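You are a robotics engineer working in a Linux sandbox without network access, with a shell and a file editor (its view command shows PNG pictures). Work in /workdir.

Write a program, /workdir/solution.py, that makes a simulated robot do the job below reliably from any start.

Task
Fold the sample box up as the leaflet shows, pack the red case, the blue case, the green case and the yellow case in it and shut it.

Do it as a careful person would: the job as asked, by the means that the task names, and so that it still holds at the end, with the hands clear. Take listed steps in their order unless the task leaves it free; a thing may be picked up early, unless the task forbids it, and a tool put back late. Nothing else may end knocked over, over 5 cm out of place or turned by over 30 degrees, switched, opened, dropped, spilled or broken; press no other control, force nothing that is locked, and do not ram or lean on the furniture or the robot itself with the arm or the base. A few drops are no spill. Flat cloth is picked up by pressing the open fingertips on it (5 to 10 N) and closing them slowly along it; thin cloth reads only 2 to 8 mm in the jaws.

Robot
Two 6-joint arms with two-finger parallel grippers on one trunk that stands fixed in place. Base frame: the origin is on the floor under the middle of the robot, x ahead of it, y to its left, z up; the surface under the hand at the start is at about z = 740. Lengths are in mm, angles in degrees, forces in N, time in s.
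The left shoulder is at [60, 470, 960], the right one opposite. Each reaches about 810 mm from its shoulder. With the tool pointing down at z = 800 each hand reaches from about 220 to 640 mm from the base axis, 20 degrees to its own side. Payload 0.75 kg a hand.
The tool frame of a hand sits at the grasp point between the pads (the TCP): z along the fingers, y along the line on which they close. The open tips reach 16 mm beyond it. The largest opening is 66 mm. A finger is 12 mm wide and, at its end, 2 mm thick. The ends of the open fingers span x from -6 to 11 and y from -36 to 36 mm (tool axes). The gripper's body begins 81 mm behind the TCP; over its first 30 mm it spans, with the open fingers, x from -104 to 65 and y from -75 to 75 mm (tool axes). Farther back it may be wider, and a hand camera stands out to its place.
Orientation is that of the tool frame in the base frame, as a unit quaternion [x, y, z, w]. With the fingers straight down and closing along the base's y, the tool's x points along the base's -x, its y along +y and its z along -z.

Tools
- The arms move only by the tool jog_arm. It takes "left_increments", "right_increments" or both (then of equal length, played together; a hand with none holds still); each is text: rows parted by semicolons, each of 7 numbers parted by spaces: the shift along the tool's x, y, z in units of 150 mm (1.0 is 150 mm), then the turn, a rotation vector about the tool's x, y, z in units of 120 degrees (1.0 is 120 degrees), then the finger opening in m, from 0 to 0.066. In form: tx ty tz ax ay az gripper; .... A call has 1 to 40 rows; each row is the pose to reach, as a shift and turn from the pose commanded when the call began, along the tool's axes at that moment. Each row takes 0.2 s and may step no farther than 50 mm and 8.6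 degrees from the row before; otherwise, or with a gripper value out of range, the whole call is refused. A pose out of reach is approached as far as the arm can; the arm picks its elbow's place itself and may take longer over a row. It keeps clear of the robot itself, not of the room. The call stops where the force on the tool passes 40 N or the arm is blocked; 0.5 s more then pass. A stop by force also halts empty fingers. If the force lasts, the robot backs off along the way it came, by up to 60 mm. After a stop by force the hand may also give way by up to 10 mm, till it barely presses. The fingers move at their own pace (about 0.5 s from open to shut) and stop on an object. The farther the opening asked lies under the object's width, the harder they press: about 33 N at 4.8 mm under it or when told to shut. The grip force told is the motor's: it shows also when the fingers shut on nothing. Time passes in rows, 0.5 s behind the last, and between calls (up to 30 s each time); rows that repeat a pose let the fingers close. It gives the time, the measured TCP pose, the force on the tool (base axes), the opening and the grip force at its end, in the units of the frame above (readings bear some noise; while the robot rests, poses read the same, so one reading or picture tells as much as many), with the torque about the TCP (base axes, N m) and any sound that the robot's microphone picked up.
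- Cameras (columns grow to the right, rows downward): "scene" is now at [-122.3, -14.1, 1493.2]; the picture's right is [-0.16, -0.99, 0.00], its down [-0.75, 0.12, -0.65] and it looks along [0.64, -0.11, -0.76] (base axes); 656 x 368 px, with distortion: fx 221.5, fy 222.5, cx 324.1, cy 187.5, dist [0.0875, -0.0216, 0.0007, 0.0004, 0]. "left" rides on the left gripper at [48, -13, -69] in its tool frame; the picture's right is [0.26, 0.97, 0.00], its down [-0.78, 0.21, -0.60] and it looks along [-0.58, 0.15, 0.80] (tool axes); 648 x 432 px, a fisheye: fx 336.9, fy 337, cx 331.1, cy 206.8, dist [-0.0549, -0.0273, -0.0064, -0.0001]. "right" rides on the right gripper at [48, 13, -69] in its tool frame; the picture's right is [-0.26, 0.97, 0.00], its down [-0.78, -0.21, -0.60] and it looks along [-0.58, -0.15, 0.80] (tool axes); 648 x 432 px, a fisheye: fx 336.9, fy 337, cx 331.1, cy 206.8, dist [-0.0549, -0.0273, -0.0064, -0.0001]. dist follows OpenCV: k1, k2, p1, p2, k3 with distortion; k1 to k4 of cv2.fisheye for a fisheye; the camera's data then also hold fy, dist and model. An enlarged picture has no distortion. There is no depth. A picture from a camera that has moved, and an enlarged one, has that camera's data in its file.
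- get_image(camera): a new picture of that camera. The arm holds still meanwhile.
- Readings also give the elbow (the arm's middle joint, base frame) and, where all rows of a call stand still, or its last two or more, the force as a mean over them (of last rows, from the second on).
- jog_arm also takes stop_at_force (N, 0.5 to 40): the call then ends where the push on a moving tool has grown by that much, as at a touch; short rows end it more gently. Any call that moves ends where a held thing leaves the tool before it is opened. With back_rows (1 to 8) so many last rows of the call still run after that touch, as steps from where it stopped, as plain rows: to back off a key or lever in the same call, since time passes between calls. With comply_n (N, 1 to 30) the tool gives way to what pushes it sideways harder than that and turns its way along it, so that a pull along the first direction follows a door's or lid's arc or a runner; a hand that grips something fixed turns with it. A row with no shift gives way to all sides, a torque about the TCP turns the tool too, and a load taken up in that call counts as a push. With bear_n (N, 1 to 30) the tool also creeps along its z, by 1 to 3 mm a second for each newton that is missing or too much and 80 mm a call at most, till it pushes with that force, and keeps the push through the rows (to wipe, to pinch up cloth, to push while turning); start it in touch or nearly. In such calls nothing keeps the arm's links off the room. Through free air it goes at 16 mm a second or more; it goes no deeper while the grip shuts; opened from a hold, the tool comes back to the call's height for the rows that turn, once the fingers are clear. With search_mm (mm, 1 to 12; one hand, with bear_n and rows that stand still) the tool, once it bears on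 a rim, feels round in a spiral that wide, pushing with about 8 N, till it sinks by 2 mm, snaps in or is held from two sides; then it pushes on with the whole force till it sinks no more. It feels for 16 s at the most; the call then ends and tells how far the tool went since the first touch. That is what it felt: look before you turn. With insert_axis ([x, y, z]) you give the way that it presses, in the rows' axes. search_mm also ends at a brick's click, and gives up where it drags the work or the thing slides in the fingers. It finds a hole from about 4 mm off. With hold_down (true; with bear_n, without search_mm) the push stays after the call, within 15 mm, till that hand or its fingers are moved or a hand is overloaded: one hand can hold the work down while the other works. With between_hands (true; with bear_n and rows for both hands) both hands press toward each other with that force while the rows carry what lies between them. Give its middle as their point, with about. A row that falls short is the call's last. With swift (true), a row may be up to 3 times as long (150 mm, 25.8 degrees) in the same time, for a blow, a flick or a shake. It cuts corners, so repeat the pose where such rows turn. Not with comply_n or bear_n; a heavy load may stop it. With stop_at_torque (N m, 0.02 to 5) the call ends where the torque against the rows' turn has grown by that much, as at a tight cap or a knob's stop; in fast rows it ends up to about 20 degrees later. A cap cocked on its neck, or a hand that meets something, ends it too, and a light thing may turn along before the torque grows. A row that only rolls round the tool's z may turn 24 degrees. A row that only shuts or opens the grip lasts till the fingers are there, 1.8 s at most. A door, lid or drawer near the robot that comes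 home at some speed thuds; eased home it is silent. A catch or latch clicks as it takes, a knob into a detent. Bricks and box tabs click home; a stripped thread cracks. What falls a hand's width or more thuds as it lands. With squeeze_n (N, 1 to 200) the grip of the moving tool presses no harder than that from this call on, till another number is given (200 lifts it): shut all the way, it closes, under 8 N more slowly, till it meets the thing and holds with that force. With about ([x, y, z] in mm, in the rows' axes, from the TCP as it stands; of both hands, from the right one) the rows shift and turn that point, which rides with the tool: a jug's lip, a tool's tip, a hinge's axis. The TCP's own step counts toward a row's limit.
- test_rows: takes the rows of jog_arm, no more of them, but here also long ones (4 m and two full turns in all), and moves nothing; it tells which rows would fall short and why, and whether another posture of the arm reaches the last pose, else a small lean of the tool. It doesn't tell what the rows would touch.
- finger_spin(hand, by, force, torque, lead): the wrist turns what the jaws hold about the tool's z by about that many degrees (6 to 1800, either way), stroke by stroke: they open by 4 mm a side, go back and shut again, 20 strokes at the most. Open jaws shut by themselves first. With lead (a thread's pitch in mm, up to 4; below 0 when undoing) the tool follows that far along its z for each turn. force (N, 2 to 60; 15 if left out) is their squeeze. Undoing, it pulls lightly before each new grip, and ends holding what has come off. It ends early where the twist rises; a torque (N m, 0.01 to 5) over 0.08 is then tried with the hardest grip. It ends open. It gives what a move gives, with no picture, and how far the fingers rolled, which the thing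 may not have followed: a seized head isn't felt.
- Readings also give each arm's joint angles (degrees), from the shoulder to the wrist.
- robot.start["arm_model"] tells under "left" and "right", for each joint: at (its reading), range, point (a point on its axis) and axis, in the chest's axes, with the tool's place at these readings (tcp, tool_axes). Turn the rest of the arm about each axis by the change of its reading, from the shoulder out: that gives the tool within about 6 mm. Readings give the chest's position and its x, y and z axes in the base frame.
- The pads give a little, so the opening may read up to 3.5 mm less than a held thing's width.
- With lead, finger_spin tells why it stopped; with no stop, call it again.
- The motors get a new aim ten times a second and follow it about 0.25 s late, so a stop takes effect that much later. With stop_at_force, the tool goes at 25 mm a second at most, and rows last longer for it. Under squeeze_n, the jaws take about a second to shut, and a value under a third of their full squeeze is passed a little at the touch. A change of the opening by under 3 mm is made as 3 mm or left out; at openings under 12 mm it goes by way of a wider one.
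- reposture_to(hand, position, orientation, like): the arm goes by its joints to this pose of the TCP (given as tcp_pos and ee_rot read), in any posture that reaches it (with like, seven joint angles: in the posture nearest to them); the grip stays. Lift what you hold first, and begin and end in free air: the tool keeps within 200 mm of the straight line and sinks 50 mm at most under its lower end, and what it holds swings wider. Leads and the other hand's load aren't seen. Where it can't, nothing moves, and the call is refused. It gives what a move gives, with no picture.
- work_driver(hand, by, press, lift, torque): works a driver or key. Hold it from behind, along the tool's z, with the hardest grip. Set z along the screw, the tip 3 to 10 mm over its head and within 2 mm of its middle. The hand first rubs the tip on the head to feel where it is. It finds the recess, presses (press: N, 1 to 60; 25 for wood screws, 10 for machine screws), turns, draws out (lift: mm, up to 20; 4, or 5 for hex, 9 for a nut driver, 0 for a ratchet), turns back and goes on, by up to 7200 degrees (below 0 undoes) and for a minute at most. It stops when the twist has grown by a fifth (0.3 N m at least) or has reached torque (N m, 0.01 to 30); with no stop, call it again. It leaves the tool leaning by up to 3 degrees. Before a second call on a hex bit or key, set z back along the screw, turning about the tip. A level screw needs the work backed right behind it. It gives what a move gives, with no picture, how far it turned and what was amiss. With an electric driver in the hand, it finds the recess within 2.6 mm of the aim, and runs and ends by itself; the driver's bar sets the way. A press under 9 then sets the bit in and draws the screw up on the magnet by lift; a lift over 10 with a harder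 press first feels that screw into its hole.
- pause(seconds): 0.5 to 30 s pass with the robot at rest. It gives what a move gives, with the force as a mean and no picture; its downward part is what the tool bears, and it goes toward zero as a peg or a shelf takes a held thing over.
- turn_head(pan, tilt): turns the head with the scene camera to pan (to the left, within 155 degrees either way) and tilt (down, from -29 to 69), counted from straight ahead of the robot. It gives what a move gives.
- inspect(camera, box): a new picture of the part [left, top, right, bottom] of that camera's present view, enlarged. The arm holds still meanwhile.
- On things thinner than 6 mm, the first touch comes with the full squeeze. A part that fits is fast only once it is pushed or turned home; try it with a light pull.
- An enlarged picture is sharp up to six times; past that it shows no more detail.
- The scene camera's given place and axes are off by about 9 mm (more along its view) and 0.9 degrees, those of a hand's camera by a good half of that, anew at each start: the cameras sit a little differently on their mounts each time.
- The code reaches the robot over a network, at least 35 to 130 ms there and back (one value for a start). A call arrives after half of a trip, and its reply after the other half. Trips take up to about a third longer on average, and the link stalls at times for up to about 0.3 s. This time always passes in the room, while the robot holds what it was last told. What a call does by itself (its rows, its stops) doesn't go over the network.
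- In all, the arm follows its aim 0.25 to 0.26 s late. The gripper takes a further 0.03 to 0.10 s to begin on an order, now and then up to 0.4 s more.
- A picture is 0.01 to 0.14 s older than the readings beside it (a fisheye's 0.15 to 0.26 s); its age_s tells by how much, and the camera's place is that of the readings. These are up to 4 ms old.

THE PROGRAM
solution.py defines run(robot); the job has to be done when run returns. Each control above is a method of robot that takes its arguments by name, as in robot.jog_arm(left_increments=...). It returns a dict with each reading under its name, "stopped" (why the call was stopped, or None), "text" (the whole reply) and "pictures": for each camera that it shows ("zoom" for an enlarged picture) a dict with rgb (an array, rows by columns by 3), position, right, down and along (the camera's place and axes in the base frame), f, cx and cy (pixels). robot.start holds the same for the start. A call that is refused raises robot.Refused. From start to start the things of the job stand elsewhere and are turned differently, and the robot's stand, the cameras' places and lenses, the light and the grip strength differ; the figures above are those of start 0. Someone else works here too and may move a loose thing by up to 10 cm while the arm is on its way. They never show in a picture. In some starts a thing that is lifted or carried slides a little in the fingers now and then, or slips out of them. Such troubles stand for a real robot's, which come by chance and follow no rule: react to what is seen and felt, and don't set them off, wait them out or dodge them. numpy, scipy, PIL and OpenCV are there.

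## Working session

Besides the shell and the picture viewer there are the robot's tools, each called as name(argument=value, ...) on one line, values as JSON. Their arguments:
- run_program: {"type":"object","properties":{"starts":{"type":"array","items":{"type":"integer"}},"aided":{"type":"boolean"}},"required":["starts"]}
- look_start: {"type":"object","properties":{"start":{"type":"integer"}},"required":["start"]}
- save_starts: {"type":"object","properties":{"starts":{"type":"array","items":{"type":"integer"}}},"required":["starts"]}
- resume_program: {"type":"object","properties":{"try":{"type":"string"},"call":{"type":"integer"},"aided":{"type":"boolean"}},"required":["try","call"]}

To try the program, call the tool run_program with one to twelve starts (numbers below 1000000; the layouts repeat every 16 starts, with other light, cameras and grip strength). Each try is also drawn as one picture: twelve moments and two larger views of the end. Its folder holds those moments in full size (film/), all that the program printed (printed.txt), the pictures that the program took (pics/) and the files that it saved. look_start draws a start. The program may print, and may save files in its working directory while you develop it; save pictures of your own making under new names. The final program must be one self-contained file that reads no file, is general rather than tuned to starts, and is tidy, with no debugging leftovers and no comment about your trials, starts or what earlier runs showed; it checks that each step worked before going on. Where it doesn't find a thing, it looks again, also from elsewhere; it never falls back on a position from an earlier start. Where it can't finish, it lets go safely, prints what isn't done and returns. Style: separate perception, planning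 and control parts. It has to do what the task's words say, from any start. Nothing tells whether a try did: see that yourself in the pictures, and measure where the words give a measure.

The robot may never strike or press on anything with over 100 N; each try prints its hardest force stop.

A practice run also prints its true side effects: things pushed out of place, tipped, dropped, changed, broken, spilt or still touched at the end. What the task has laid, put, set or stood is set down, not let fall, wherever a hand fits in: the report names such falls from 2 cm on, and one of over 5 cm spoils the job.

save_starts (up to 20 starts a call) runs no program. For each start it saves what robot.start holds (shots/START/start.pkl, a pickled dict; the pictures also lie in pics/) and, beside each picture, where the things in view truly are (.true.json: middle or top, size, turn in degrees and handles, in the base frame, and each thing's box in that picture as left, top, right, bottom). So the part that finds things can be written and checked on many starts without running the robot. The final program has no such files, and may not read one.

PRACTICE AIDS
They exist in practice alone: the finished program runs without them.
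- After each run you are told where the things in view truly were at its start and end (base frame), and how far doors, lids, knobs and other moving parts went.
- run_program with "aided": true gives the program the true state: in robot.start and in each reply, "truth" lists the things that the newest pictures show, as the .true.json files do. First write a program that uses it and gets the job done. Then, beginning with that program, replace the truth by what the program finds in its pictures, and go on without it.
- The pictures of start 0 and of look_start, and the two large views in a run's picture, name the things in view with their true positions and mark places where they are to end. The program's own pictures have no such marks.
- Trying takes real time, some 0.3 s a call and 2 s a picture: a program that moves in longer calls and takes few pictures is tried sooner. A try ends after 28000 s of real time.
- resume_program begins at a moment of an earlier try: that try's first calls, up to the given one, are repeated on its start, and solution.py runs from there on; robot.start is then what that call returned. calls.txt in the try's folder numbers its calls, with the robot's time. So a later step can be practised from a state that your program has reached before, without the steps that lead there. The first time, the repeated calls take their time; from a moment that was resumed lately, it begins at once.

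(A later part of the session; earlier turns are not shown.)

run_program(starts=[96,97,98,99,100,101,102,103,104,111])

```text
start 96: the program ran to its end; ended at 2289 s after 1088 calls; force stops 0; side effects: flat box left side is still touched; picture: runs/135_start96/film.png
truly, at the start (base frame, mm): sample box middle [300.0, 25.0, 741.0], turned 32.0 degrees; red case middle [375.0, -298.0, 749.0], turned -1.0 degrees; sample box inside top [299.0, 26.0, 743.0], turned 32.0 degrees; blue case middle [406.0, -189.0, 749.0], turned 119.0 degrees; green case middle [337.0, 344.0, 749.0], turned 80.0 degrees; yellow case middle [562.0, 287.0, 749.0], turned -151.0 degrees; sample box right back ear middle [344.0, 169.0, 741.0], turned to 0.0 degrees (shut 90.0, open 0.0); sample box right side middle [397.0, 86.0, 741.0], turned to 0.0 degrees (shut 90.0, open 0.0); sample box right lid wing middle [283.0, 246.0, 741.0], turned to 0.0 degrees (shut 90.0, open 0.0); sample box wall top middle [367.0, -81.0, 741.0], turned to -0.0 degrees (shut 90.0, open 0.0); sample box front wall middle [353.0, -59.0, 741.0], turned to -0.0 degrees (shut 90.0, open 0.0); sample box inner wall middle [381.0, -102.0, 741.0], turned to 0.0 degrees (shut 90.0, open 0.0); sample box left front ear middle [258.0, -122.0, 741.0], turned to -0.0 degrees (shut 90.0, open 0.0); sample box back wall middle [247.0, 109.0, 741.0], turned to -0.0 degrees (shut 90.0, open 0.0); sample box lid middle [197.0, 188.0, 741.0], turned to -0.0 degrees (shut 90.0, open 0.0); sample box left side middle [204.0, -36.0, 741.0], turned to 0.0 degrees (shut 90.0, open 0.0)
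truly, at the end (base frame, mm): sample box middle [285.0, -66.0, 741.0], turned 18.0 degrees; red case middle [371.0, -481.0, 749.0], turned -1.0 degrees; sample box inside top [285.0, -65.0, 743.0], turned 18.0 degrees; blue case middle [373.0, -385.0, 749.0], turned 90.0 degrees; green case middle [337.0, 344.0, 749.0], turned 80.0 degrees; yellow case middle [562.0, 287.0, 749.0], turned -151.0 degrees; sample box wall top middle [318.0, -167.0, 780.0], turned to 15.8 degrees (shut 90.0, open 0.0); sample box inner wall middle [313.0, -152.0, 797.0], turned to 74.9 degrees (shut 90.0, open 0.0); sample box lid flap middle [199.0, 203.0, 751.0], turned to 0.8 degrees (shut 90.0, open 0.0); sample box left front ear middle [248.0, -157.0, 764.0], turned to 86.8 degrees (shut 90.0, open 0.0); sample box front wall middle [313.0, -153.0, 759.0], turned to 51.7 degrees (shut 90.0, open 0.0); sample box right lid wing middle [324.0, 152.0, 747.0], turned to 1.4 degrees (shut 90.0, open 0.0); sample box right front ear middle [371.0, -119.0, 766.0], turned to 83.3 degrees (shut 90.0, open 0.0); sample box lid middle [226.0, 117.0, 747.0], turned to -1.1 degrees (shut 90.0, open 0.0); sample box left side middle [198.0, -95.0, 764.0], turned to 89.4 degrees (shut 90.0, open 0.0); notebook middle [666.0, 540.0, 774.0], turned -95.0 degrees
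truly, parts that move: sample box right back ear turns from 90 (shut) to 0 (open) degrees: 0 at the start, -18 to 155 on the way, 84.3 at the end; sample box right side turns from 90 (shut) to 0 (open) degrees: 0 at the start, 0 to 144.2 on the way, 84.9 at the end; sample box right lid wing turns from 90 (shut) to 0 (open) degrees: 0 at the start, 0 to 1.4 on the way, 1.4 at the end; sample box wall top turns from 90 (shut) to 0 (open) degrees: -0 at the start, -0 to 73.6 on the way, 15.8 at the end; sample box front wall turns from 90 (shut) to 0 (open) degrees: -0 at the start, -0.2 to 90.6 on the way, 51.7 at the end; sample box inner wall turns from 90 (shut) to 0 (open) degrees: 0 at the start, -0.1 to 126.4 on the way, 74.9 at the end; sample box left front ear turns from 90 (shut) to 0 (open) degrees: -0 at the start, -17.2 to 139.1 on the way, 86.8 at the end; sample box back wall turns from 90 (shut) to 0 (open) degrees: -0 at the start, -0.6 to 13.6 on the way, 3.4 at the end
Stopped: the front wall is not locked. Not done: front, red, blue, green, yellow, checking the cases, wing-, wing+, flap, checking the cases again, lid.

start 97: the program ran to its end; ended at 1482 s after 830 calls; force stops 0; side effects: none; picture: runs/135_start97/film.png
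truly, at the start (base frame, mm): sample box middle [341.0, -53.0, 741.0], turned -37.0 degrees; red case middle [380.0, -303.0, 749.0], turned -148.0 degrees; sample box inside top [342.0, -51.0, 743.0], turned -37.0 degrees; blue case middle [480.0, -312.0, 749.0], turned 79.0 degrees; green case middle [369.0, 307.0, 749.0], turned 86.0 degrees; yellow case middle [473.0, 311.0, 749.0], turned 93.0 degrees; sample box right front ear middle [371.0, -203.0, 741.0], turned to -0.0 degrees (shut 90.0, open 0.0); sample box right side middle [432.0, -121.0, 741.0], turned to 0.0 degrees (shut 90.0, open 0.0); sample box front wall middle [281.0, -132.0, 741.0], turned to -0.0 degrees (shut 90.0, open 0.0); sample box wall top middle [266.0, -153.0, 741.0], turned to -0.0 degrees (shut 90.0, open 0.0); sample box inner wall middle [251.0, -173.0, 741.0], turned to 0.0 degrees (shut 90.0, open 0.0); sample box left lid wing middle [375.0, 167.0, 741.0], turned to 0.0 degrees (shut 90.0, open 0.0); sample box left back ear middle [309.0, 95.0, 741.0], turned to 0.0 degrees (shut 90.0, open 0.0); sample box right back ear middle [491.0, -42.0, 741.0], turned to 0.0 degrees (shut 90.0, open 0.0); sample box lid middle [457.0, 102.0, 741.0], turned to 0.0 degrees (shut 90.0, open 0.0); sample box back wall middle [400.0, 27.0, 741.0], turned to -0.0 degrees (shut 90.0, open 0.0)
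truly, at the end (base frame, mm): sample box middle [342.0, -50.0, 741.0], turned -11.0 degrees; red case middle [374.0, -81.0, 752.0], turned 168.0 degrees; sample box inside top [343.0, -49.0, 743.0], turned -11.0 degrees; blue case middle [294.0, -65.0, 752.0], turned 74.0 degrees; green case middle [386.0, -25.0, 752.0], turned 80.0 degrees; yellow case middle [311.0, -12.0, 752.0], turned 80.0 degrees; sample box wall top middle [328.0, -123.0, 787.0], turned to 89.0 degrees (shut 90.0, open 0.0); sample box front wall middle [327.0, -126.0, 764.0], turned to 89.3 degrees (shut 90.0, open 0.0); sample box right front ear middle [390.0, -135.0, 764.0], turned to 89.6 degrees (shut 90.0, open 0.0); sample box inner wall middle [329.0, -119.0, 765.0], turned to 90.1 degrees (shut 90.0, open 0.0); sample box lid flap middle [330.0, -115.0, 765.0], turned to 85.9 degrees (shut 90.0, open 0.0); notebook middle [666.0, 540.0, 774.0], turned -95.0 degrees; sample box lid middle [344.0, -44.0, 785.0], turned to 93.8 degrees (shut 90.0, open 0.0); stack of paper middle [671.0, 550.0, 756.0], turned -88.0 degrees
truly, parts that move: sample box right front ear turns from 90 (shut) to 0 (open) degrees: -0 at the start, -23 to 140.4 on the way, 89.6 at the end; sample box right side turns from 90 (shut) to 0 (open) degrees: 0 at the start, 0 to 146.3 on the way, 89.4 at the end; sample box front wall turns from 90 (shut) to 0 (open) degrees: -0 at the start, -0.2 to 90.7 on the way, 89.3 at the end; sample box wall top turns from 90 (shut) to 0 (open) degrees: -0 at the start, -0 to 97.9 on the way, 89 at the end; sample box inner wall turns from 90 (shut) to 0 (open) degrees: 0 at the start, 0 to 110.6 on the way, 90.1 at the end; sample box left lid wing turns from 90 (shut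) to 0 (open) degrees: 0 at the start, 0 to 163.4 on the way, 96.2 at the end; sample box left back ear turns from 90 (shut) to 0 (open) degrees: 0 at the start, -27.9 to 155.2 on the way, 89.6 at the end; sample box right back ear turns from 90 (shut) to 0 (open) degrees: 0 at the start, -23.4 to 156.6 on the way, 89.6 at the end

start 98: the program ran to its end; ended at 1524 s after 832 calls; force stops 1, the hardest at 40 N; side effects: none; picture: runs/135_start98/film.png
truly, at the start (base frame, mm): sample box middle [483.0, -17.0, 741.0], turned 19.0 degrees; red case middle [450.0, -263.0, 749.0], turned 105.0 degrees; sample box inside top [483.0, -15.0, 743.0], turned 19.0 degrees; blue case middle [598.0, -248.0, 749.0], turned -10.0 degrees; green case middle [405.0, 352.0, 749.0], turned 118.0 degrees; yellow case middle [551.0, 348.0, 749.0], turned -27.0 degrees; sample box lid flap middle [390.0, 251.0, 741.0], turned to 0.0 degrees (shut 90.0, open 0.0); sample box lid middle [420.0, 166.0, 741.0], turned to 0.0 degrees (shut 90.0, open 0.0); sample box left lid wing middle [320.0, 134.0, 741.0], turned to 0.0 degrees (shut 90.0, open 0.0); sample box left front ear middle [409.0, -150.0, 741.0], turned to -0.0 degrees (shut 90.0, open 0.0); sample box right lid wing middle [517.0, 203.0, 741.0], turned to 0.0 degrees (shut 90.0, open 0.0); sample box back wall middle [451.0, 77.0, 741.0], turned to -0.0 degrees (shut 90.0, open 0.0); sample box left back ear middle [343.0, 39.0, 741.0], turned to 0.0 degrees (shut 90.0, open 0.0); sample box left side middle [375.0, -54.0, 741.0], turned to 0.0 degrees (shut 90.0, open 0.0); sample box wall top middle [524.0, -135.0, 741.0], turned to -0.0 degrees (shut 90.0, open 0.0); sample box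 front wall middle [516.0, -110.0, 741.0], turned to -0.0 degrees (shut 90.0, open 0.0)
truly, at the end (base frame, mm): sample box middle [373.0, -20.0, 741.0], turned -9.0 degrees; red case middle [407.0, -52.0, 752.0], turned 80.0 degrees; blue case middle [332.0, -42.0, 752.0], turned -10.0 degrees; green case middle [414.0, 6.0, 752.0], turned 82.0 degrees; yellow case middle [341.0, 17.0, 752.0], turned -10.0 degrees; sample box wall top middle [361.0, -92.0, 787.0], turned to 88.9 degrees (shut 90.0, open 0.0); sample box front wall middle [361.0, -96.0, 764.0], turned to 89.3 degrees (shut 90.0, open 0.0); sample box inner wall middle [362.0, -89.0, 765.0], turned to 90.2 degrees (shut 90.0, open 0.0); sample box lid flap middle [363.0, -84.0, 766.0], turned to 86.2 degrees (shut 90.0, open 0.0); sample box left back ear middle [320.0, 63.0, 764.0], turned to 89.4 degrees (shut 90.0, open 0.0); sample box back wall middle [386.0, 57.0, 764.0], turned to 87.3 degrees (shut 90.0, open 0.0)
truly, parts that move: sample box lid flap turns from 90 (shut) to 0 (open) degrees: 0 at the start, 0 to 118.5 on the way, 86.2 at the end; sample box lid turns from 90 (shut) to 0 (open) degrees: 0 at the start, -0.8 to 93.4 on the way, 93.4 at the end; sample box left lid wing turns from 90 (shut) to 0 (open) degrees: 0 at the start, -0.4 to 161.7 on the way, 95.3 at the end; sample box left front ear turns from 90 (shut) to 0 (open) degrees: -0 at the start, -19.4 to 139.4 on the way, 89.6 at the end; sample box right lid wing turns from 90 (shut) to 0 (open) degrees: 0 at the start, 0 to 172 on the way, 101.5 at the end; sample box back wall turns from 90 (shut) to 0 (open) degrees: -0 at the start, -0.7 to 90.6 on the way, 87.3 at the end; sample box left back ear turns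 from 90 (shut) to 0 (open) degrees: 0 at the start, -19.8 to 156.3 on the way, 89.4 at the end; sample box left side turns from 90 (shut) to 0 (open) degrees: 0 at the start, 0 to 144.9 on the way, 89.2 at the end

start 99: the program crashed; ended at 943 s after 494 calls; force stops 0; side effects: flat box right side is still touched; picture: runs/135_start99/film.png
truly, at the start (base frame, mm): sample box middle [318.0, -70.0, 741.0], turned 12.0 degrees; red case middle [396.0, -299.0, 749.0], turned 48.0 degrees; sample box inside top [317.0, -68.0, 743.0], turned 12.0 degrees; blue case middle [315.0, -323.0, 749.0], turned -133.0 degrees; green case middle [308.0, 295.0, 749.0], turned 113.0 degrees; yellow case middle [446.0, 325.0, 749.0], turned 104.0 degrees; sample box inner wall middle [350.0, -217.0, 741.0], turned to 0.0 degrees (shut 90.0, open 0.0); sample box wall top middle [345.0, -192.0, 741.0], turned to -0.0 degrees (shut 90.0, open 0.0); sample box front wall middle [339.0, -167.0, 741.0], turned to -0.0 degrees (shut 90.0, open 0.0); sample box right front ear middle [451.0, -144.0, 741.0], turned to -0.0 degrees (shut 90.0, open 0.0); sample box back wall middle [296.0, 27.0, 741.0], turned to -0.0 degrees (shut 90.0, open 0.0); sample box lid middle [276.0, 119.0, 741.0], turned to 0.0 degrees (shut 90.0, open 0.0); sample box left back ear middle [185.0, 2.0, 741.0], turned to 0.0 degrees (shut 90.0, open 0.0); sample box left lid wing middle [174.0, 99.0, 741.0], turned to 0.0 degrees (shut 90.0, open 0.0); sample box right back ear middle [408.0, 51.0, 741.0], turned to 0.0 degrees (shut 90.0, open 0.0); sample box right lid wing middle [377.0, 144.0, 741.0], turned to 0.0 degrees (shut 90.0, open 0.0)
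truly, at the end (base frame, mm): sample box middle [337.0, -50.0, 741.0], turned -2.0 degrees; red case middle [373.0, -501.0, 749.0], turned 1.0 degrees; sample box inside top [337.0, -48.0, 743.0], turned -2.0 degrees; blue case middle [271.0, -504.0, 749.0], turned -180.0 degrees; green case middle [308.0, 295.0, 749.0], turned 113.0 degrees; yellow case middle [446.0, 325.0, 749.0], turned 104.0 degrees; sample box wall top middle [334.0, -123.0, 787.0], turned to 77.9 degrees (shut 90.0, open 0.0); sample box inner wall middle [335.0, -120.0, 766.0], turned to 101.0 degrees (shut 90.0, open 0.0); sample box front wall middle [334.0, -127.0, 764.0], turned to 89.5 degrees (shut 90.0, open 0.0); sample box right side middle [428.0, -54.0, 764.0], turned to 91.7 degrees (shut 90.0, open 0.0); sample box right back ear middle [406.0, 21.0, 763.0], turned to 88.2 degrees (shut 90.0, open 0.0); sample box left front ear middle [271.0, -121.0, 765.0], turned to 89.6 degrees (shut 90.0, open 0.0); sample box right front ear middle [397.0, -126.0, 763.0], turned to 89.6 degrees (shut 90.0, open 0.0); sample box left side middle [245.0, -46.0, 764.0], turned to 88.7 degrees (shut 90.0, open 0.0); sample box back wall middle [341.0, 49.0, 741.0], turned to 0.2 degrees (shut 90.0, open 0.0); sample box left back ear middle [274.0, 25.0, 764.0], turned to 92.4 degrees (shut 90.0, open 0.0)
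truly, parts that move: sample box inner wall turns from 90 (shut) to 0 (open) degrees: 0 at the start, 0 to 115.1 on the way, 101 at the end; sample box wall top turns from 90 (shut) to 0 (open) degrees: -0 at the start, -0 to 88.7 on the way, 77.9 at the end; sample box front wall turns from 90 (shut) to 0 (open) degrees: -0 at the start, -0.2 to 90.6 on the way, 89.5 at the end; sample box right front ear turns from 90 (shut) to 0 (open) degrees: -0 at the start, -21.9 to 137.8 on the way, 89.6 at the end; sample box back wall turns from 90 (shut) to 0 (open) degrees: -0 at the start, -0.3 to 0.3 on the way, 0.2 at the end; sample box lid turns from 90 (shut) to 0 (open) degrees: 0 at the start, -0.1 to 0.1 on the way, -0.1 at the end; sample box left back ear turns from 90 (shut) to 0 (open) degrees: 0 at the start, -19.7 to 157.4 on the way, 92.4 at the end; sample box left lid wing turns from 90 (shut) to 0 (open) degrees: 0 at the start, 0 to 0.4 on the way, 0.3 at the end
Traceback (most recent call last):
  File "solution.py", line 2638, in run
    todo[0][1]()
    ~~~~~~~~~~^^
  File "solution.py", line 2531, in fold_front
    self.until("the front wall is not locked", lambda: rolled() and self.seated, step, 20, ["front", "top", "inner"])
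    ~~~~~~~~~~^^^^^^^^^^^^^^^^^^^^^^^^^^^^^^^^^^^^^^^^^^^^^^^^^^^^^^^^^^^^^^^^^^^^^^^^^^^^^^^^^^^^^^^^^^^^^^^^^^^^^^^
  File "solution.py", line 2372, in until
    step()
    ~~~~^^
  File "solution.py", line 2529, in step
    self.roll_front()
    ~~~~~~~~~~~~~~~^^
  File "solution.py", line 2481, in roll_front
    self.do(worker, "roll")
    ~~~~~~~^^^^^^^^^^^^^^^^
  File "solution.py", line 2193, in do
    self.motion.move(stroke.hand, *ways, **options)
    ~~~~~~~~~~~~~~~~^^^^^^^^^^^^^^^^^^^^^^^^^^^^^^^
  File "solution.py", line 1245, in move
    self.run({name: list(ways)}, free, **options)
    ~~~~~~~~^^^^^^^^^^^^^^^^^^^^^^^^^^^^^^^^^^^^^
  File "solution.py", line 1202, in run
    poses[name] = hand.commands([step[:2] for step in steps])
                  ~~~~~~~~~~~~~^^^^^^^^^^^^^^^^^^^^^^^^^^^^^^
  File "solution.py", line 1106, in commands
    self.read_goal = tool_at(self.name, q)
                                        ^
UnboundLocalError: cannot access local variable 'q' where it is not associated with a value

start 100: the program ran to its end; ended at 1581 s after 868 calls; force stops 0; side effects: none; picture: runs/135_start100/film.png
truly, at the start (base frame, mm): sample box middle [324.0, -94.0, 741.0], turned 2.0 degrees; red case middle [442.0, -327.0, 749.0], turned -116.0 degrees; sample box inside top [324.0, -93.0, 743.0], turned 2.0 degrees; blue case middle [300.0, -313.0, 749.0], turned -54.0 degrees; green case middle [313.0, 262.0, 749.0], turned 141.0 degrees; yellow case middle [575.0, 270.0, 749.0], turned 176.0 degrees; sample box lid middle [319.0, 99.0, 741.0], turned to 0.0 degrees (shut 90.0, open 0.0); sample box lid flap middle [317.0, 188.0, 741.0], turned to 0.0 degrees (shut 90.0, open 0.0); sample box right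 lid wing middle [423.0, 105.0, 741.0], turned to 0.0 degrees (shut 90.0, open 0.0); sample box back wall middle [322.0, 5.0, 741.0], turned to -0.0 degrees (shut 90.0, open 0.0); sample box left lid wing middle [215.0, 99.0, 741.0], turned to 0.0 degrees (shut 90.0, open 0.0); sample box inner wall middle [328.0, -245.0, 741.0], turned to 0.0 degrees (shut 90.0, open 0.0); sample box wall top middle [328.0, -219.0, 741.0], turned to -0.0 degrees (shut 90.0, open 0.0); sample box front wall middle [327.0, -193.0, 741.0], turned to -0.0 degrees (shut 90.0, open 0.0); sample box right back ear middle [436.0, 7.0, 741.0], turned to 0.0 degrees (shut 90.0, open 0.0); sample box left back ear middle [208.0, 1.0, 741.0], turned to 0.0 degrees (shut 90.0, open 0.0)
truly, at the end (base frame, mm): yellow case middle [328.0, 6.0, 752.0], turned 176.0 degrees; sample box wall top middle [356.0, -101.0, 787.0], turned to 88.6 degrees (shut 90.0, open 0.0); sample box front wall middle [356.0, -104.0, 764.0], turned to 89.3 degrees (shut 90.0, open 0.0); sample box inner wall middle [356.0, -97.0, 765.0], turned to 90.5 degrees (shut 90.0, open 0.0); sample box lid flap middle [357.0, -93.0, 765.0], turned to 85.7 degrees (shut 90.0, open 0.0); notebook middle [666.0, 540.0, 774.0], turned -95.0 degrees; sample box back wall middle [369.0, 50.0, 764.0], turned to 87.3 degrees (shut 90.0, open 0.0)
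truly, parts that move: sample box lid turns from 90 (shut) to 0 (open) degrees: 0 at the start, -0.9 to 93.9 on the way, 93.9 at the end; sample box lid flap turns from 90 (shut) to 0 (open) degrees: 0 at the start, 0 to 119.1 on the way, 85.7 at the end; sample box right lid wing turns from 90 (shut) to 0 (open) degrees: 0 at the start, 0 to 172 on the way, 101.3 at the end; sample box back wall turns from 90 (shut) to 0 (open) degrees: -0 at the start, -0.3 to 90.6 on the way, 87.3 at the end; sample box left lid wing turns from 90 (shut) to 0 (open) degrees: 0 at the start, 0 to 159.8 on the way, 94.1 at the end; sample box inner wall turns from 90 (shut) to 0 (open) degrees: 0 at the start, 0 to 111.4 on the way, 90.5 at the end; sample box wall top turns from 90 (shut) to 0 (open) degrees: -0 at the start, -0 to 98 on the way, 88.6 at the end; sample box front wall turns from 90 (shut) to 0 (open) degrees: -0 at the start, -0.2 to 90.6 on the way, 89.3 at the end

start 101: the program ran to its end; ended at 2068 s after 965 calls; force stops 1, the hardest at 40 N; side effects: none; picture: runs/135_start101/film.png
truly, at the start (base frame, mm): sample box middle [351.0, -157.0, 741.0], turned 32.0 degrees; red case middle [304.0, -405.0, 749.0], turned 62.0 degrees; sample box inside top [350.0, -155.0, 743.0], turned 32.0 degrees; blue case middle [624.0, -335.0, 749.0], turned 89.0 degrees; green case middle [291.0, 227.0, 749.0], turned -54.0 degrees; yellow case middle [491.0, 348.0, 749.0], turned -16.0 degrees; sample box right lid wing middle [336.0, 65.0, 741.0], turned to 0.0 degrees (shut 90.0, open 0.0); sample box right back ear middle [396.0, -13.0, 741.0], turned to 0.0 degrees (shut 90.0, open 0.0); sample box inner wall middle [431.0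, -284.0, 741.0], turned to 0.0 degrees (shut 90.0, open 0.0); sample box wall top middle [417.0, -263.0, 741.0], turned to -0.0 degrees (shut 90.0, open 0.0); sample box front wall middle [404.0, -241.0, 741.0], turned to -0.0 degrees (shut 90.0, open 0.0); sample box lid middle [249.0, 7.0, 741.0], turned to -0.0 degrees (shut 90.0, open 0.0); sample box left front ear middle [308.0, -303.0, 741.0], turned to -0.0 degrees (shut 90.0, open 0.0); sample box lid flap middle [202.0, 83.0, 741.0], turned to 0.0 degrees (shut 90.0, open 0.0); sample box back wall middle [299.0, -72.0, 741.0], turned to -0.0 degrees (shut 90.0, open 0.0); sample box right side middle [448.0, -96.0, 741.0], turned to 0.0 degrees (shut 90.0, open 0.0)
truly, at the end (base frame, mm): sample box middle [347.0, -55.0, 742.0], turned 29.0 degrees; red case middle [304.0, -405.0, 749.0], turned 62.0 degrees; sample box inside top [346.0, -54.0, 743.0], turned 29.0 degrees; blue case middle [624.0, -335.0, 749.0], turned 89.0 degrees; green case middle [379.0, 380.0, 749.0], turned 0.0 degrees; yellow case middle [491.0, 348.0, 749.0], turned -16.0 degrees; sample box lid flap middle [212.0, 193.0, 742.0], turned to 0.3 degrees (shut 90.0, open 0.0); sample box left front ear middle [327.0, -153.0, 766.0], turned to 84.4 degrees (shut 90.0, open 0.0); sample box right lid wing middle [345.0, 167.0, 742.0], turned to 0.4 degrees (shut 90.0, open 0.0); sample box wall top middle [397.0, -146.0, 781.0], turned to 44.4 degrees (shut 90.0, open 0.0); sample box inner wall middle [386.0, -127.0, 789.0], turned to 70.7 degrees (shut 90.0, open 0.0); sample box front wall middle [390.0, -135.0, 759.0], turned to 52.0 degrees (shut 90.0, open 0.0); sample box lid middle [255.0, 115.0, 742.0], turned to -0.1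 degrees (shut 90.0, open 0.0); sample box left side middle [265.0, -100.0, 764.0], turned to 86.2 degrees (shut 90.0, open 0.0); sample box right front ear middle [441.0, -91.0, 766.0], turned to 83.5 degrees (shut 90.0, open 0.0); sample box right back ear middle [369.0, 49.0, 766.0], turned to 71.8 degrees (shut 90.0, open 0.0)
truly, parts that move: sample box right lid wing turns from 90 (shut) to 0 (open) degrees: 0 at the start, 0 to 0.8 on the way, 0.4 at the end; sample box right back ear turns from 90 (shut) to 0 (open) degrees: 0 at the start, -19.1 to 153.8 on the way, 71.8 at the end; sample box inner wall turns from 90 (shut) to 0 (open) degrees: 0 at the start, -0.1 to 118.6 on the way, 70.7 at the end; sample box wall top turns from 90 (shut) to 0 (open) degrees: -0 at the start, -0 to 78.9 on the way, 44.4 at the end; sample box front wall turns from 90 (shut) to 0 (open) degrees: -0 at the start, -0.2 to 90.5 on the way, 52 at the end; sample box lid turns from 90 (shut) to 0 (open) degrees: -0 at the start, -0.2 to 0.5 on the way, -0.1 at the end; sample box left front ear turns from 90 (shut) to 0 (open) degrees: -0 at the start, -24.2 to 136.8 on the way, 84.4 at the end; sample box lid flap turns from 90 (shut) to 0 (open) degrees: 0 at the start, 0 to 0.7 on the way, 0.3 at the end
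Stopped: the front wall is not locked. Not done: front, red, blue, green, yellow, checking the cases, wing-, wing+, flap, checking the cases again, lid.

start 102: the program ran to its end; ended at 1467 s after 809 calls; force stops 0; side effects: none; picture: runs/135_start102/film.png
truly, at the start (base frame, mm): sample box middle [411.0, -74.0, 741.0], turned 29.0 degrees; red case middle [455.0, -388.0, 749.0], turned 10.0 degrees; sample box inside top [410.0, -72.0, 743.0], turned 29.0 degrees; blue case middle [613.0, -345.0, 749.0], turned -150.0 degrees; green case middle [548.0, 344.0, 749.0], turned -155.0 degrees; yellow case middle [569.0, 172.0, 749.0], turned -6.0 degrees; sample box lid middle [316.0, 95.0, 741.0], turned to -0.0 degrees (shut 90.0, open 0.0); sample box left lid wing middle [224.0, 46.0, 741.0], turned to 0.0 degrees (shut 90.0, open 0.0); sample box back wall middle [362.0, 13.0, 741.0], turned to -0.0 degrees (shut 90.0, open 0.0); sample box lid flap middle [272.0, 173.0, 741.0], turned to 0.0 degrees (shut 90.0, open 0.0); sample box left back ear middle [263.0, -44.0, 741.0], turned to 0.0 degrees (shut 90.0, open 0.0); sample box left front ear middle [362.0, -218.0, 741.0], turned to -0.0 degrees (shut 90.0, open 0.0); sample box right lid wing middle [405.0, 148.0, 741.0], turned to 0.0 degrees (shut 90.0, open 0.0); sample box inner wall middle [485.0, -205.0, 741.0], turned to 0.0 degrees (shut 90.0, open 0.0); sample box wall top middle [472.0, -183.0, 741.0], turned to -0.0 degrees (shut 90.0, open 0.0); sample box front wall middle [460.0, -160.0, 741.0], turned to -0.0 degrees (shut 90.0, open 0.0)
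truly, at the end (base frame, mm): sample box middle [416.0, -81.0, 741.0], turned 8.0 degrees; red case middle [456.0, -98.0, 752.0], turned 8.0 degrees; blue case middle [378.0, -109.0, 752.0], turned -81.0 degrees; green case middle [445.0, -46.0, 752.0], turned -172.0 degrees; yellow case middle [371.0, -55.0, 752.0], turned -83.0 degrees; sample box wall top middle [426.0, -154.0, 787.0], turned to 88.7 degrees (shut 90.0, open 0.0); sample box front wall middle [426.0, -157.0, 764.0], turned to 89.3 degrees (shut 90.0, open 0.0); sample box inner wall middle [425.0, -150.0, 765.0], turned to 90.4 degrees (shut 90.0, open 0.0); sample box lid flap middle [425.0, -145.0, 762.0], turned to 84.7 degrees (shut 90.0, open 0.0); sample box left side middle [325.0, -93.0, 764.0], turned to 89.6 degrees (shut 90.0, open 0.0); sample box left lid wing middle [331.0, -88.0, 767.0], turned to 97.5 degrees (shut 90.0, open 0.0); sample box lid middle [415.0, -74.0, 784.0], turned to 94.9 degrees (shut 90.0, open 0.0)
truly, parts that move: sample box lid turns from 90 (shut) to 0 (open) degrees: -0 at the start, -0.7 to 94.9 on the way, 94.9 at the end; sample box left lid wing turns from 90 (shut) to 0 (open) degrees: 0 at the start, 0 to 166.2 on the way, 97.5 at the end; sample box back wall turns from 90 (shut) to 0 (open) degrees: -0 at the start, -0.7 to 90.6 on the way, 87.4 at the end; sample box lid flap turns from 90 (shut) to 0 (open) degrees: 0 at the start, 0 to 119.6 on the way, 84.7 at the end; sample box left back ear turns from 90 (shut) to 0 (open) degrees: 0 at the start, -26.1 to 158.4 on the way, 92.5 at the end; sample box left front ear turns from 90 (shut) to 0 (open) degrees: -0 at the start, -25.7 to 138.1 on the way, 89.6 at the end; sample box right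 lid wing turns from 90 (shut) to 0 (open) degrees: 0 at the start, 0 to 172 on the way, 101.5 at the end; sample box inner wall turns from 90 (shut) to 0 (open) degrees: 0 at the start, 0 to 110.8 on the way, 90.4 at the end

start 103: the program ran to its end; ended at 2078 s after 929 calls; force stops 0; side effects: none; picture: runs/135_start103/film.png
truly, at the start (base frame, mm): sample box middle [441.0, -74.0, 741.0], turned 2.0 degrees; red case middle [447.0, -301.0, 749.0], turned 25.0 degrees; sample box inside top [441.0, -72.0, 743.0], turned 2.0 degrees; blue case middle [640.0, -215.0, 749.0], turned 4.0 degrees; green case middle [548.0, 286.0, 749.0], turned 66.0 degrees; yellow case middle [316.0, 267.0, 749.0], turned -51.0 degrees; sample box left lid wing middle [331.0, 119.0, 741.0], turned to 0.0 degrees (shut 90.0, open 0.0); sample box left back ear middle [324.0, 21.0, 741.0], turned to 0.0 degrees (shut 90.0, open 0.0); sample box lid middle [435.0, 119.0, 741.0], turned to 0.0 degrees (shut 90.0, open 0.0); sample box back wall middle [438.0, 25.0, 741.0], turned to -0.0 degrees (shut 90.0, open 0.0); sample box lid flap middle [433.0, 209.0, 741.0], turned to 0.0 degrees (shut 90.0, open 0.0); sample box left side middle [327.0, -77.0, 741.0], turned to 0.0 degrees (shut 90.0, open 0.0); sample box right lid wing middle [539.0, 125.0, 741.0], turned to 0.0 degrees (shut 90.0, open 0.0); sample box left front ear middle [330.0, -179.0, 741.0], turned to -0.0 degrees (shut 90.0, open 0.0); sample box right back ear middle [552.0, 28.0, 741.0], turned to 0.0 degrees (shut 90.0, open 0.0); sample box front wall middle [444.0, -173.0, 741.0], turned to -0.0 degrees (shut 90.0, open 0.0)
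truly, at the end (base frame, mm): sample box middle [304.0, 19.0, 741.0], turned -3.0 degrees; red case middle [447.0, -301.0, 749.0], turned 25.0 degrees; sample box inside top [304.0, 21.0, 743.0], turned -3.0 degrees; blue case middle [640.0, -215.0, 749.0], turned 4.0 degrees; green case middle [548.0, 286.0, 749.0], turned 66.0 degrees; yellow case middle [378.0, 421.0, 749.0], turned 0.0 degrees; sample box lid flap middle [320.0, 302.0, 742.0], turned to 0.2 degrees (shut 90.0, open 0.0); sample box lid middle [315.0, 212.0, 741.0], turned to -0.0 degrees (shut 90.0, open 0.0); sample box left lid wing middle [211.0, 221.0, 742.0], turned to 0.2 degrees (shut 90.0, open 0.0); sample box right lid wing middle [419.0, 209.0, 742.0], turned to 0.5 degrees (shut 90.0, open 0.0); sample box back wall middle [310.0, 118.0, 741.0], turned to 0.0 degrees (shut 90.0, open 0.0); sample box left back ear middle [241.0, 96.0, 765.0], turned to 89.4 degrees (shut 90.0, open 0.0); sample box wall top middle [298.0, -84.0, 781.0], turned to 44.8 degrees (shut 90.0, open 0.0); sample box right back ear middle [377.0, 95.0, 766.0], turned to 74.3 degrees (shut 90.0, open 0.0); sample box inner wall middle [300.0, -62.0, 789.0], turned to 70.8 degrees (shut 90.0, open 0.0); sample box front wall middle [299.0, -71.0, 759.0], turned to 52.1 degrees (shut 90.0, open 0.0)
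truly, parts that move: sample box left lid wing turns from 90 (shut) to 0 (open) degrees: 0 at the start, 0 to 0.6 on the way, 0.2 at the end; sample box left back ear turns from 90 (shut) to 0 (open) degrees: 0 at the start, -27.9 to 154.1 on the way, 89.4 at the end; sample box lid turns from 90 (shut) to 0 (open) degrees: 0 at the start, -0.3 to 0.3 on the way, -0 at the end; sample box back wall turns from 90 (shut) to 0 (open) degrees: -0 at the start, -0.3 to 1.5 on the way, 0 at the end; sample box lid flap turns from 90 (shut) to 0 (open) degrees: 0 at the start, 0 to 0.6 on the way, 0.2 at the end; sample box left side turns from 90 (shut) to 0 (open) degrees: 0 at the start, 0 to 146.6 on the way, 86.5 at the end; sample box right lid wing turns from 90 (shut) to 0 (open) degrees: 0 at the start, 0 to 0.6 on the way, 0.5 at the end; sample box left front ear turns from 90 (shut) to 0 (open) degrees: -0 at the start, -27.9 to 140.1 on the way, 84.8 at the end
Stopped: the front wall is not locked. Not done: front, red, blue, green, yellow, checking the cases, wing-, wing+, flap, checking the cases again, lid.

start 104: the program crashed; ended at 807 s after 433 calls; force stops 0; side effects: flat box front is still touched; flat box inner is still touched; flat box right side is still touched; picture: runs/135_start104/film.png
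truly, at the start (base frame, mm): sample box middle [363.0, -74.0, 741.0], turned -17.0 degrees; red case middle [429.0, -392.0, 749.0], turned -37.0 degrees; sample box inside top [364.0, -72.0, 743.0], turned -17.0 degrees; blue case middle [541.0, -288.0, 749.0], turned -83.0 degrees; green case middle [338.0, 269.0, 749.0], turned 91.0 degrees; yellow case middle [564.0, 254.0, 749.0], turned -135.0 degrees; sample box back wall middle [391.0, 21.0, 741.0], turned to -0.0 degrees (shut 90.0, open 0.0); sample box left back ear middle [282.0, 53.0, 741.0], turned to 0.0 degrees (shut 90.0, open 0.0); sample box left lid wing middle [319.0, 144.0, 741.0], turned to 0.0 degrees (shut 90.0, open 0.0); sample box lid middle [418.0, 111.0, 741.0], turned to 0.0 degrees (shut 90.0, open 0.0); sample box right front ear middle [444.0, -204.0, 741.0], turned to -0.0 degrees (shut 90.0, open 0.0); sample box wall top middle [328.0, -194.0, 741.0], turned to -0.0 degrees (shut 90.0, open 0.0); sample box front wall middle [335.0, -169.0, 741.0], turned to -0.0 degrees (shut 90.0, open 0.0); sample box left side middle [254.0, -42.0, 741.0], turned to 0.0 degrees (shut 90.0, open 0.0); sample box inner wall middle [321.0, -218.0, 741.0], turned to 0.0 degrees (shut 90.0, open 0.0); sample box lid flap middle [444.0, 197.0, 741.0], turned to 0.0 degrees (shut 90.0, open 0.0)
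truly, at the end (base frame, mm): sample box middle [347.0, -54.0, 741.0], turned 1.0 degrees; red case middle [429.0, -392.0, 749.0], turned -37.0 degrees; sample box inside top [347.0, -52.0, 743.0], turned 1.0 degrees; blue case middle [541.0, -288.0, 749.0], turned -83.0 degrees; green case middle [339.0, 271.0, 749.0], turned 89.0 degrees; yellow case middle [564.0, 254.0, 749.0], turned -135.0 degrees; sample box wall top middle [347.0, -130.0, 788.0], turned to 65.9 degrees (shut 90.0, open 0.0); sample box inner wall middle [347.0, -114.0, 772.0], turned to 80.7 degrees (shut 90.0, open 0.0); sample box front wall middle [347.0, -132.0, 764.0], turned to 86.0 degrees (shut 90.0, open 0.0); sample box right side middle [437.0, -53.0, 764.0], turned to 92.0 degrees (shut 90.0, open 0.0); sample box right back ear middle [412.0, 27.0, 763.0], turned to 74.9 degrees (shut 90.0, open 0.0); sample box right front ear middle [409.0, -126.0, 763.0], turned to 89.5 degrees (shut 90.0, open 0.0); sample box left front ear middle [284.0, -128.0, 764.0], turned to 89.3 degrees (shut 90.0, open 0.0); sample box back wall middle [346.0, 46.0, 741.0], turned to 0.2 degrees (shut 90.0, open 0.0); sample box left side middle [255.0, -54.0, 764.0], turned to 89.4 degrees (shut 90.0, open 0.0); sample box left back ear middle [280.0, 18.0, 764.0], turned to 91.5 degrees (shut 90.0, open 0.0)
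truly, parts that move: sample box back wall turns from 90 (shut) to 0 (open) degrees: -0 at the start, -0.7 to 0.3 on the way, 0.2 at the end; sample box left back ear turns from 90 (shut) to 0 (open) degrees: 0 at the start, -36.2 to 156.3 on the way, 91.5 at the end; sample box left lid wing turns from 90 (shut) to 0 (open) degrees: 0 at the start, 0 to 0.5 on the way, 0.4 at the end; sample box lid turns from 90 (shut) to 0 (open) degrees: 0 at the start, -0.2 to 0.2 on the way, 0 at the end; sample box right front ear turns from 90 (shut) to 0 (open) degrees: -0 at the start, -19.1 to 139.7 on the way, 89.5 at the end; sample box wall top turns from 90 (shut) to 0 (open) degrees: -0 at the start, -0 to 97.8 on the way, 65.9 at the end; sample box front wall turns from 90 (shut) to 0 (open) degrees: -0 at the start, -0.3 to 90.5 on the way, 86 at the end; sample box left side turns from 90 (shut) to 0 (open) degrees: 0 at the start, 0 to 148.6 on the way, 89.4 at the end
Traceback (most recent call last):
  File "solution.py", line 2638, in run
    todo[0][1]()
    ~~~~~~~~~~^^
  File "solution.py", line 2531, in fold_front
    self.until("the front wall is not locked", lambda: rolled() and self.seated, step, 20, ["front", "top", "inner"])
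    ~~~~~~~~~~^^^^^^^^^^^^^^^^^^^^^^^^^^^^^^^^^^^^^^^^^^^^^^^^^^^^^^^^^^^^^^^^^^^^^^^^^^^^^^^^^^^^^^^^^^^^^^^^^^^^^^^
  File "solution.py", line 2372, in until
    step()
    ~~~~^^
  File "solution.py", line 2529, in step
    self.roll_front()
    ~~~~~~~~~~~~~~~^^
  File "solution.py", line 2481, in roll_front
    self.do(worker, "roll")
    ~~~~~~~^^^^^^^^^^^^^^^^
  File "solution.py", line 2193, in do
    self.motion.move(stroke.hand, *ways, **options)
    ~~~~~~~~~~~~~~~~^^^^^^^^^^^^^^^^^^^^^^^^^^^^^^^
  File "solution.py", line 1245, in move
    self.run({name: list(ways)}, free, **options)
    ~~~~~~~~^^^^^^^^^^^^^^^^^^^^^^^^^^^^^^^^^^^^^
  File "solution.py", line 1202, in run
    poses[name] = hand.commands([step[:2] for step in steps])
                  ~~~~~~~~~~~~~^^^^^^^^^^^^^^^^^^^^^^^^^^^^^^
  File "solution.py", line 1106, in commands
    self.read_goal = tool_at(self.name, q)
                                        ^
UnboundLocalError: cannot access local variable 'q' where it is not associated with a value

start 111: the program ran to its end; ended at 1509 s after 815 calls; force stops 0; side effects: none; picture: runs/135_start111/film.png
truly, at the start (base frame, mm): sample box middle [353.0, -50.0, 741.0], turned 32.0 degrees; red case middle [488.0, -337.0, 749.0], turned -137.0 degrees; sample box inside top [352.0, -49.0, 743.0], turned 32.0 degrees; blue case middle [491.0, -461.0, 749.0], turned 74.0 degrees; green case middle [399.0, 306.0, 749.0], turned -23.0 degrees; yellow case middle [511.0, 247.0, 749.0], turned -82.0 degrees; sample box right lid wing middle [339.0, 171.0, 741.0], turned to 0.0 degrees (shut 90.0, open 0.0); sample box right back ear middle [398.0, 93.0, 741.0], turned to 0.0 degrees (shut 90.0, open 0.0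); sample box lid middle [252.0, 114.0, 741.0], turned to 0.0 degrees (shut 90.0, open 0.0); sample box back wall middle [301.0, 34.0, 741.0], turned to -0.0 degrees (shut 90.0, open 0.0); sample box left front ear middle [309.0, -197.0, 741.0], turned to -0.0 degrees (shut 90.0, open 0.0); sample box lid flap middle [205.0, 190.0, 741.0], turned to 0.0 degrees (shut 90.0, open 0.0); sample box inner wall middle [432.0, -178.0, 741.0], turned to 0.0 degrees (shut 90.0, open 0.0); sample box wall top middle [419.0, -157.0, 741.0], turned to -0.0 degrees (shut 90.0, open 0.0); sample box front wall middle [405.0, -135.0, 741.0], turned to -0.0 degrees (shut 90.0, open 0.0); sample box right side middle [450.0, 10.0, 741.0], turned to 0.0 degrees (shut 90.0, open 0.0)
truly, at the end (base frame, mm): sample box middle [429.0, -64.0, 741.0], turned 10.0 degrees; blue case middle [393.0, -93.0, 752.0], turned 100.0 degrees; yellow case middle [386.0, -40.0, 752.0], turned -80.0 degrees; sample box wall top middle [442.0, -136.0, 787.0], turned to 88.7 degrees (shut 90.0, open 0.0); sample box front wall middle [442.0, -140.0, 764.0], turned to 89.3 degrees (shut 90.0, open 0.0); sample box inner wall middle [441.0, -133.0, 765.0], turned to 90.4 degrees (shut 90.0, open 0.0); sample box lid flap middle [440.0, -128.0, 768.0], turned to 86.6 degrees (shut 90.0, open 0.0); sample box left side middle [339.0, -80.0, 764.0], turned to 89.2 degrees (shut 90.0, open 0.0); sample box left lid wing middle [345.0, -74.0, 769.0], turned to 98.2 degrees (shut 90.0, open 0.0); notebook middle [666.0, 490.0, 774.0], turned -95.0 degrees; stack of paper middle [671.0, 500.0, 756.0], turned -88.0 degrees; sample box lid middle [428.0, -57.0, 786.0], turned to 93.0 degrees (shut 90.0, open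 0.0); letter tray middle [666.0, 500.0, 772.0], turned -89.0 degrees
truly, parts that move: sample box right lid wing turns from 90 (shut) to 0 (open) degrees: 0 at the start, 0 to 172 on the way, 101.4 at the end; sample box right back ear turns from 90 (shut) to 0 (open) degrees: 0 at the start, -10.3 to 157.9 on the way, 89.4 at the end; sample box lid turns from 90 (shut) to 0 (open) degrees: 0 at the start, -0.9 to 93 on the way, 93 at the end; sample box back wall turns from 90 (shut) to 0 (open) degrees: -0 at the start, -0.6 to 90.6 on the way, 87.3 at the end; sample box left front ear turns from 90 (shut) to 0 (open) degrees: -0 at the start, -27.3 to 142.8 on the way, 89.6 at the end; sample box lid flap turns from 90 (shut) to 0 (open) degrees: 0 at the start, 0 to 117.4 on the way, 86.6 at the end; sample box inner wall turns from 90 (shut) to 0 (open) degrees: 0 at the start, 0 to 112 on the way, 90.4 at the end; sample box wall top turns from 90 (shut) to 0 (open) degrees: -0 at the start, -0 to 97.6 on the way, 88.7 at the end
```

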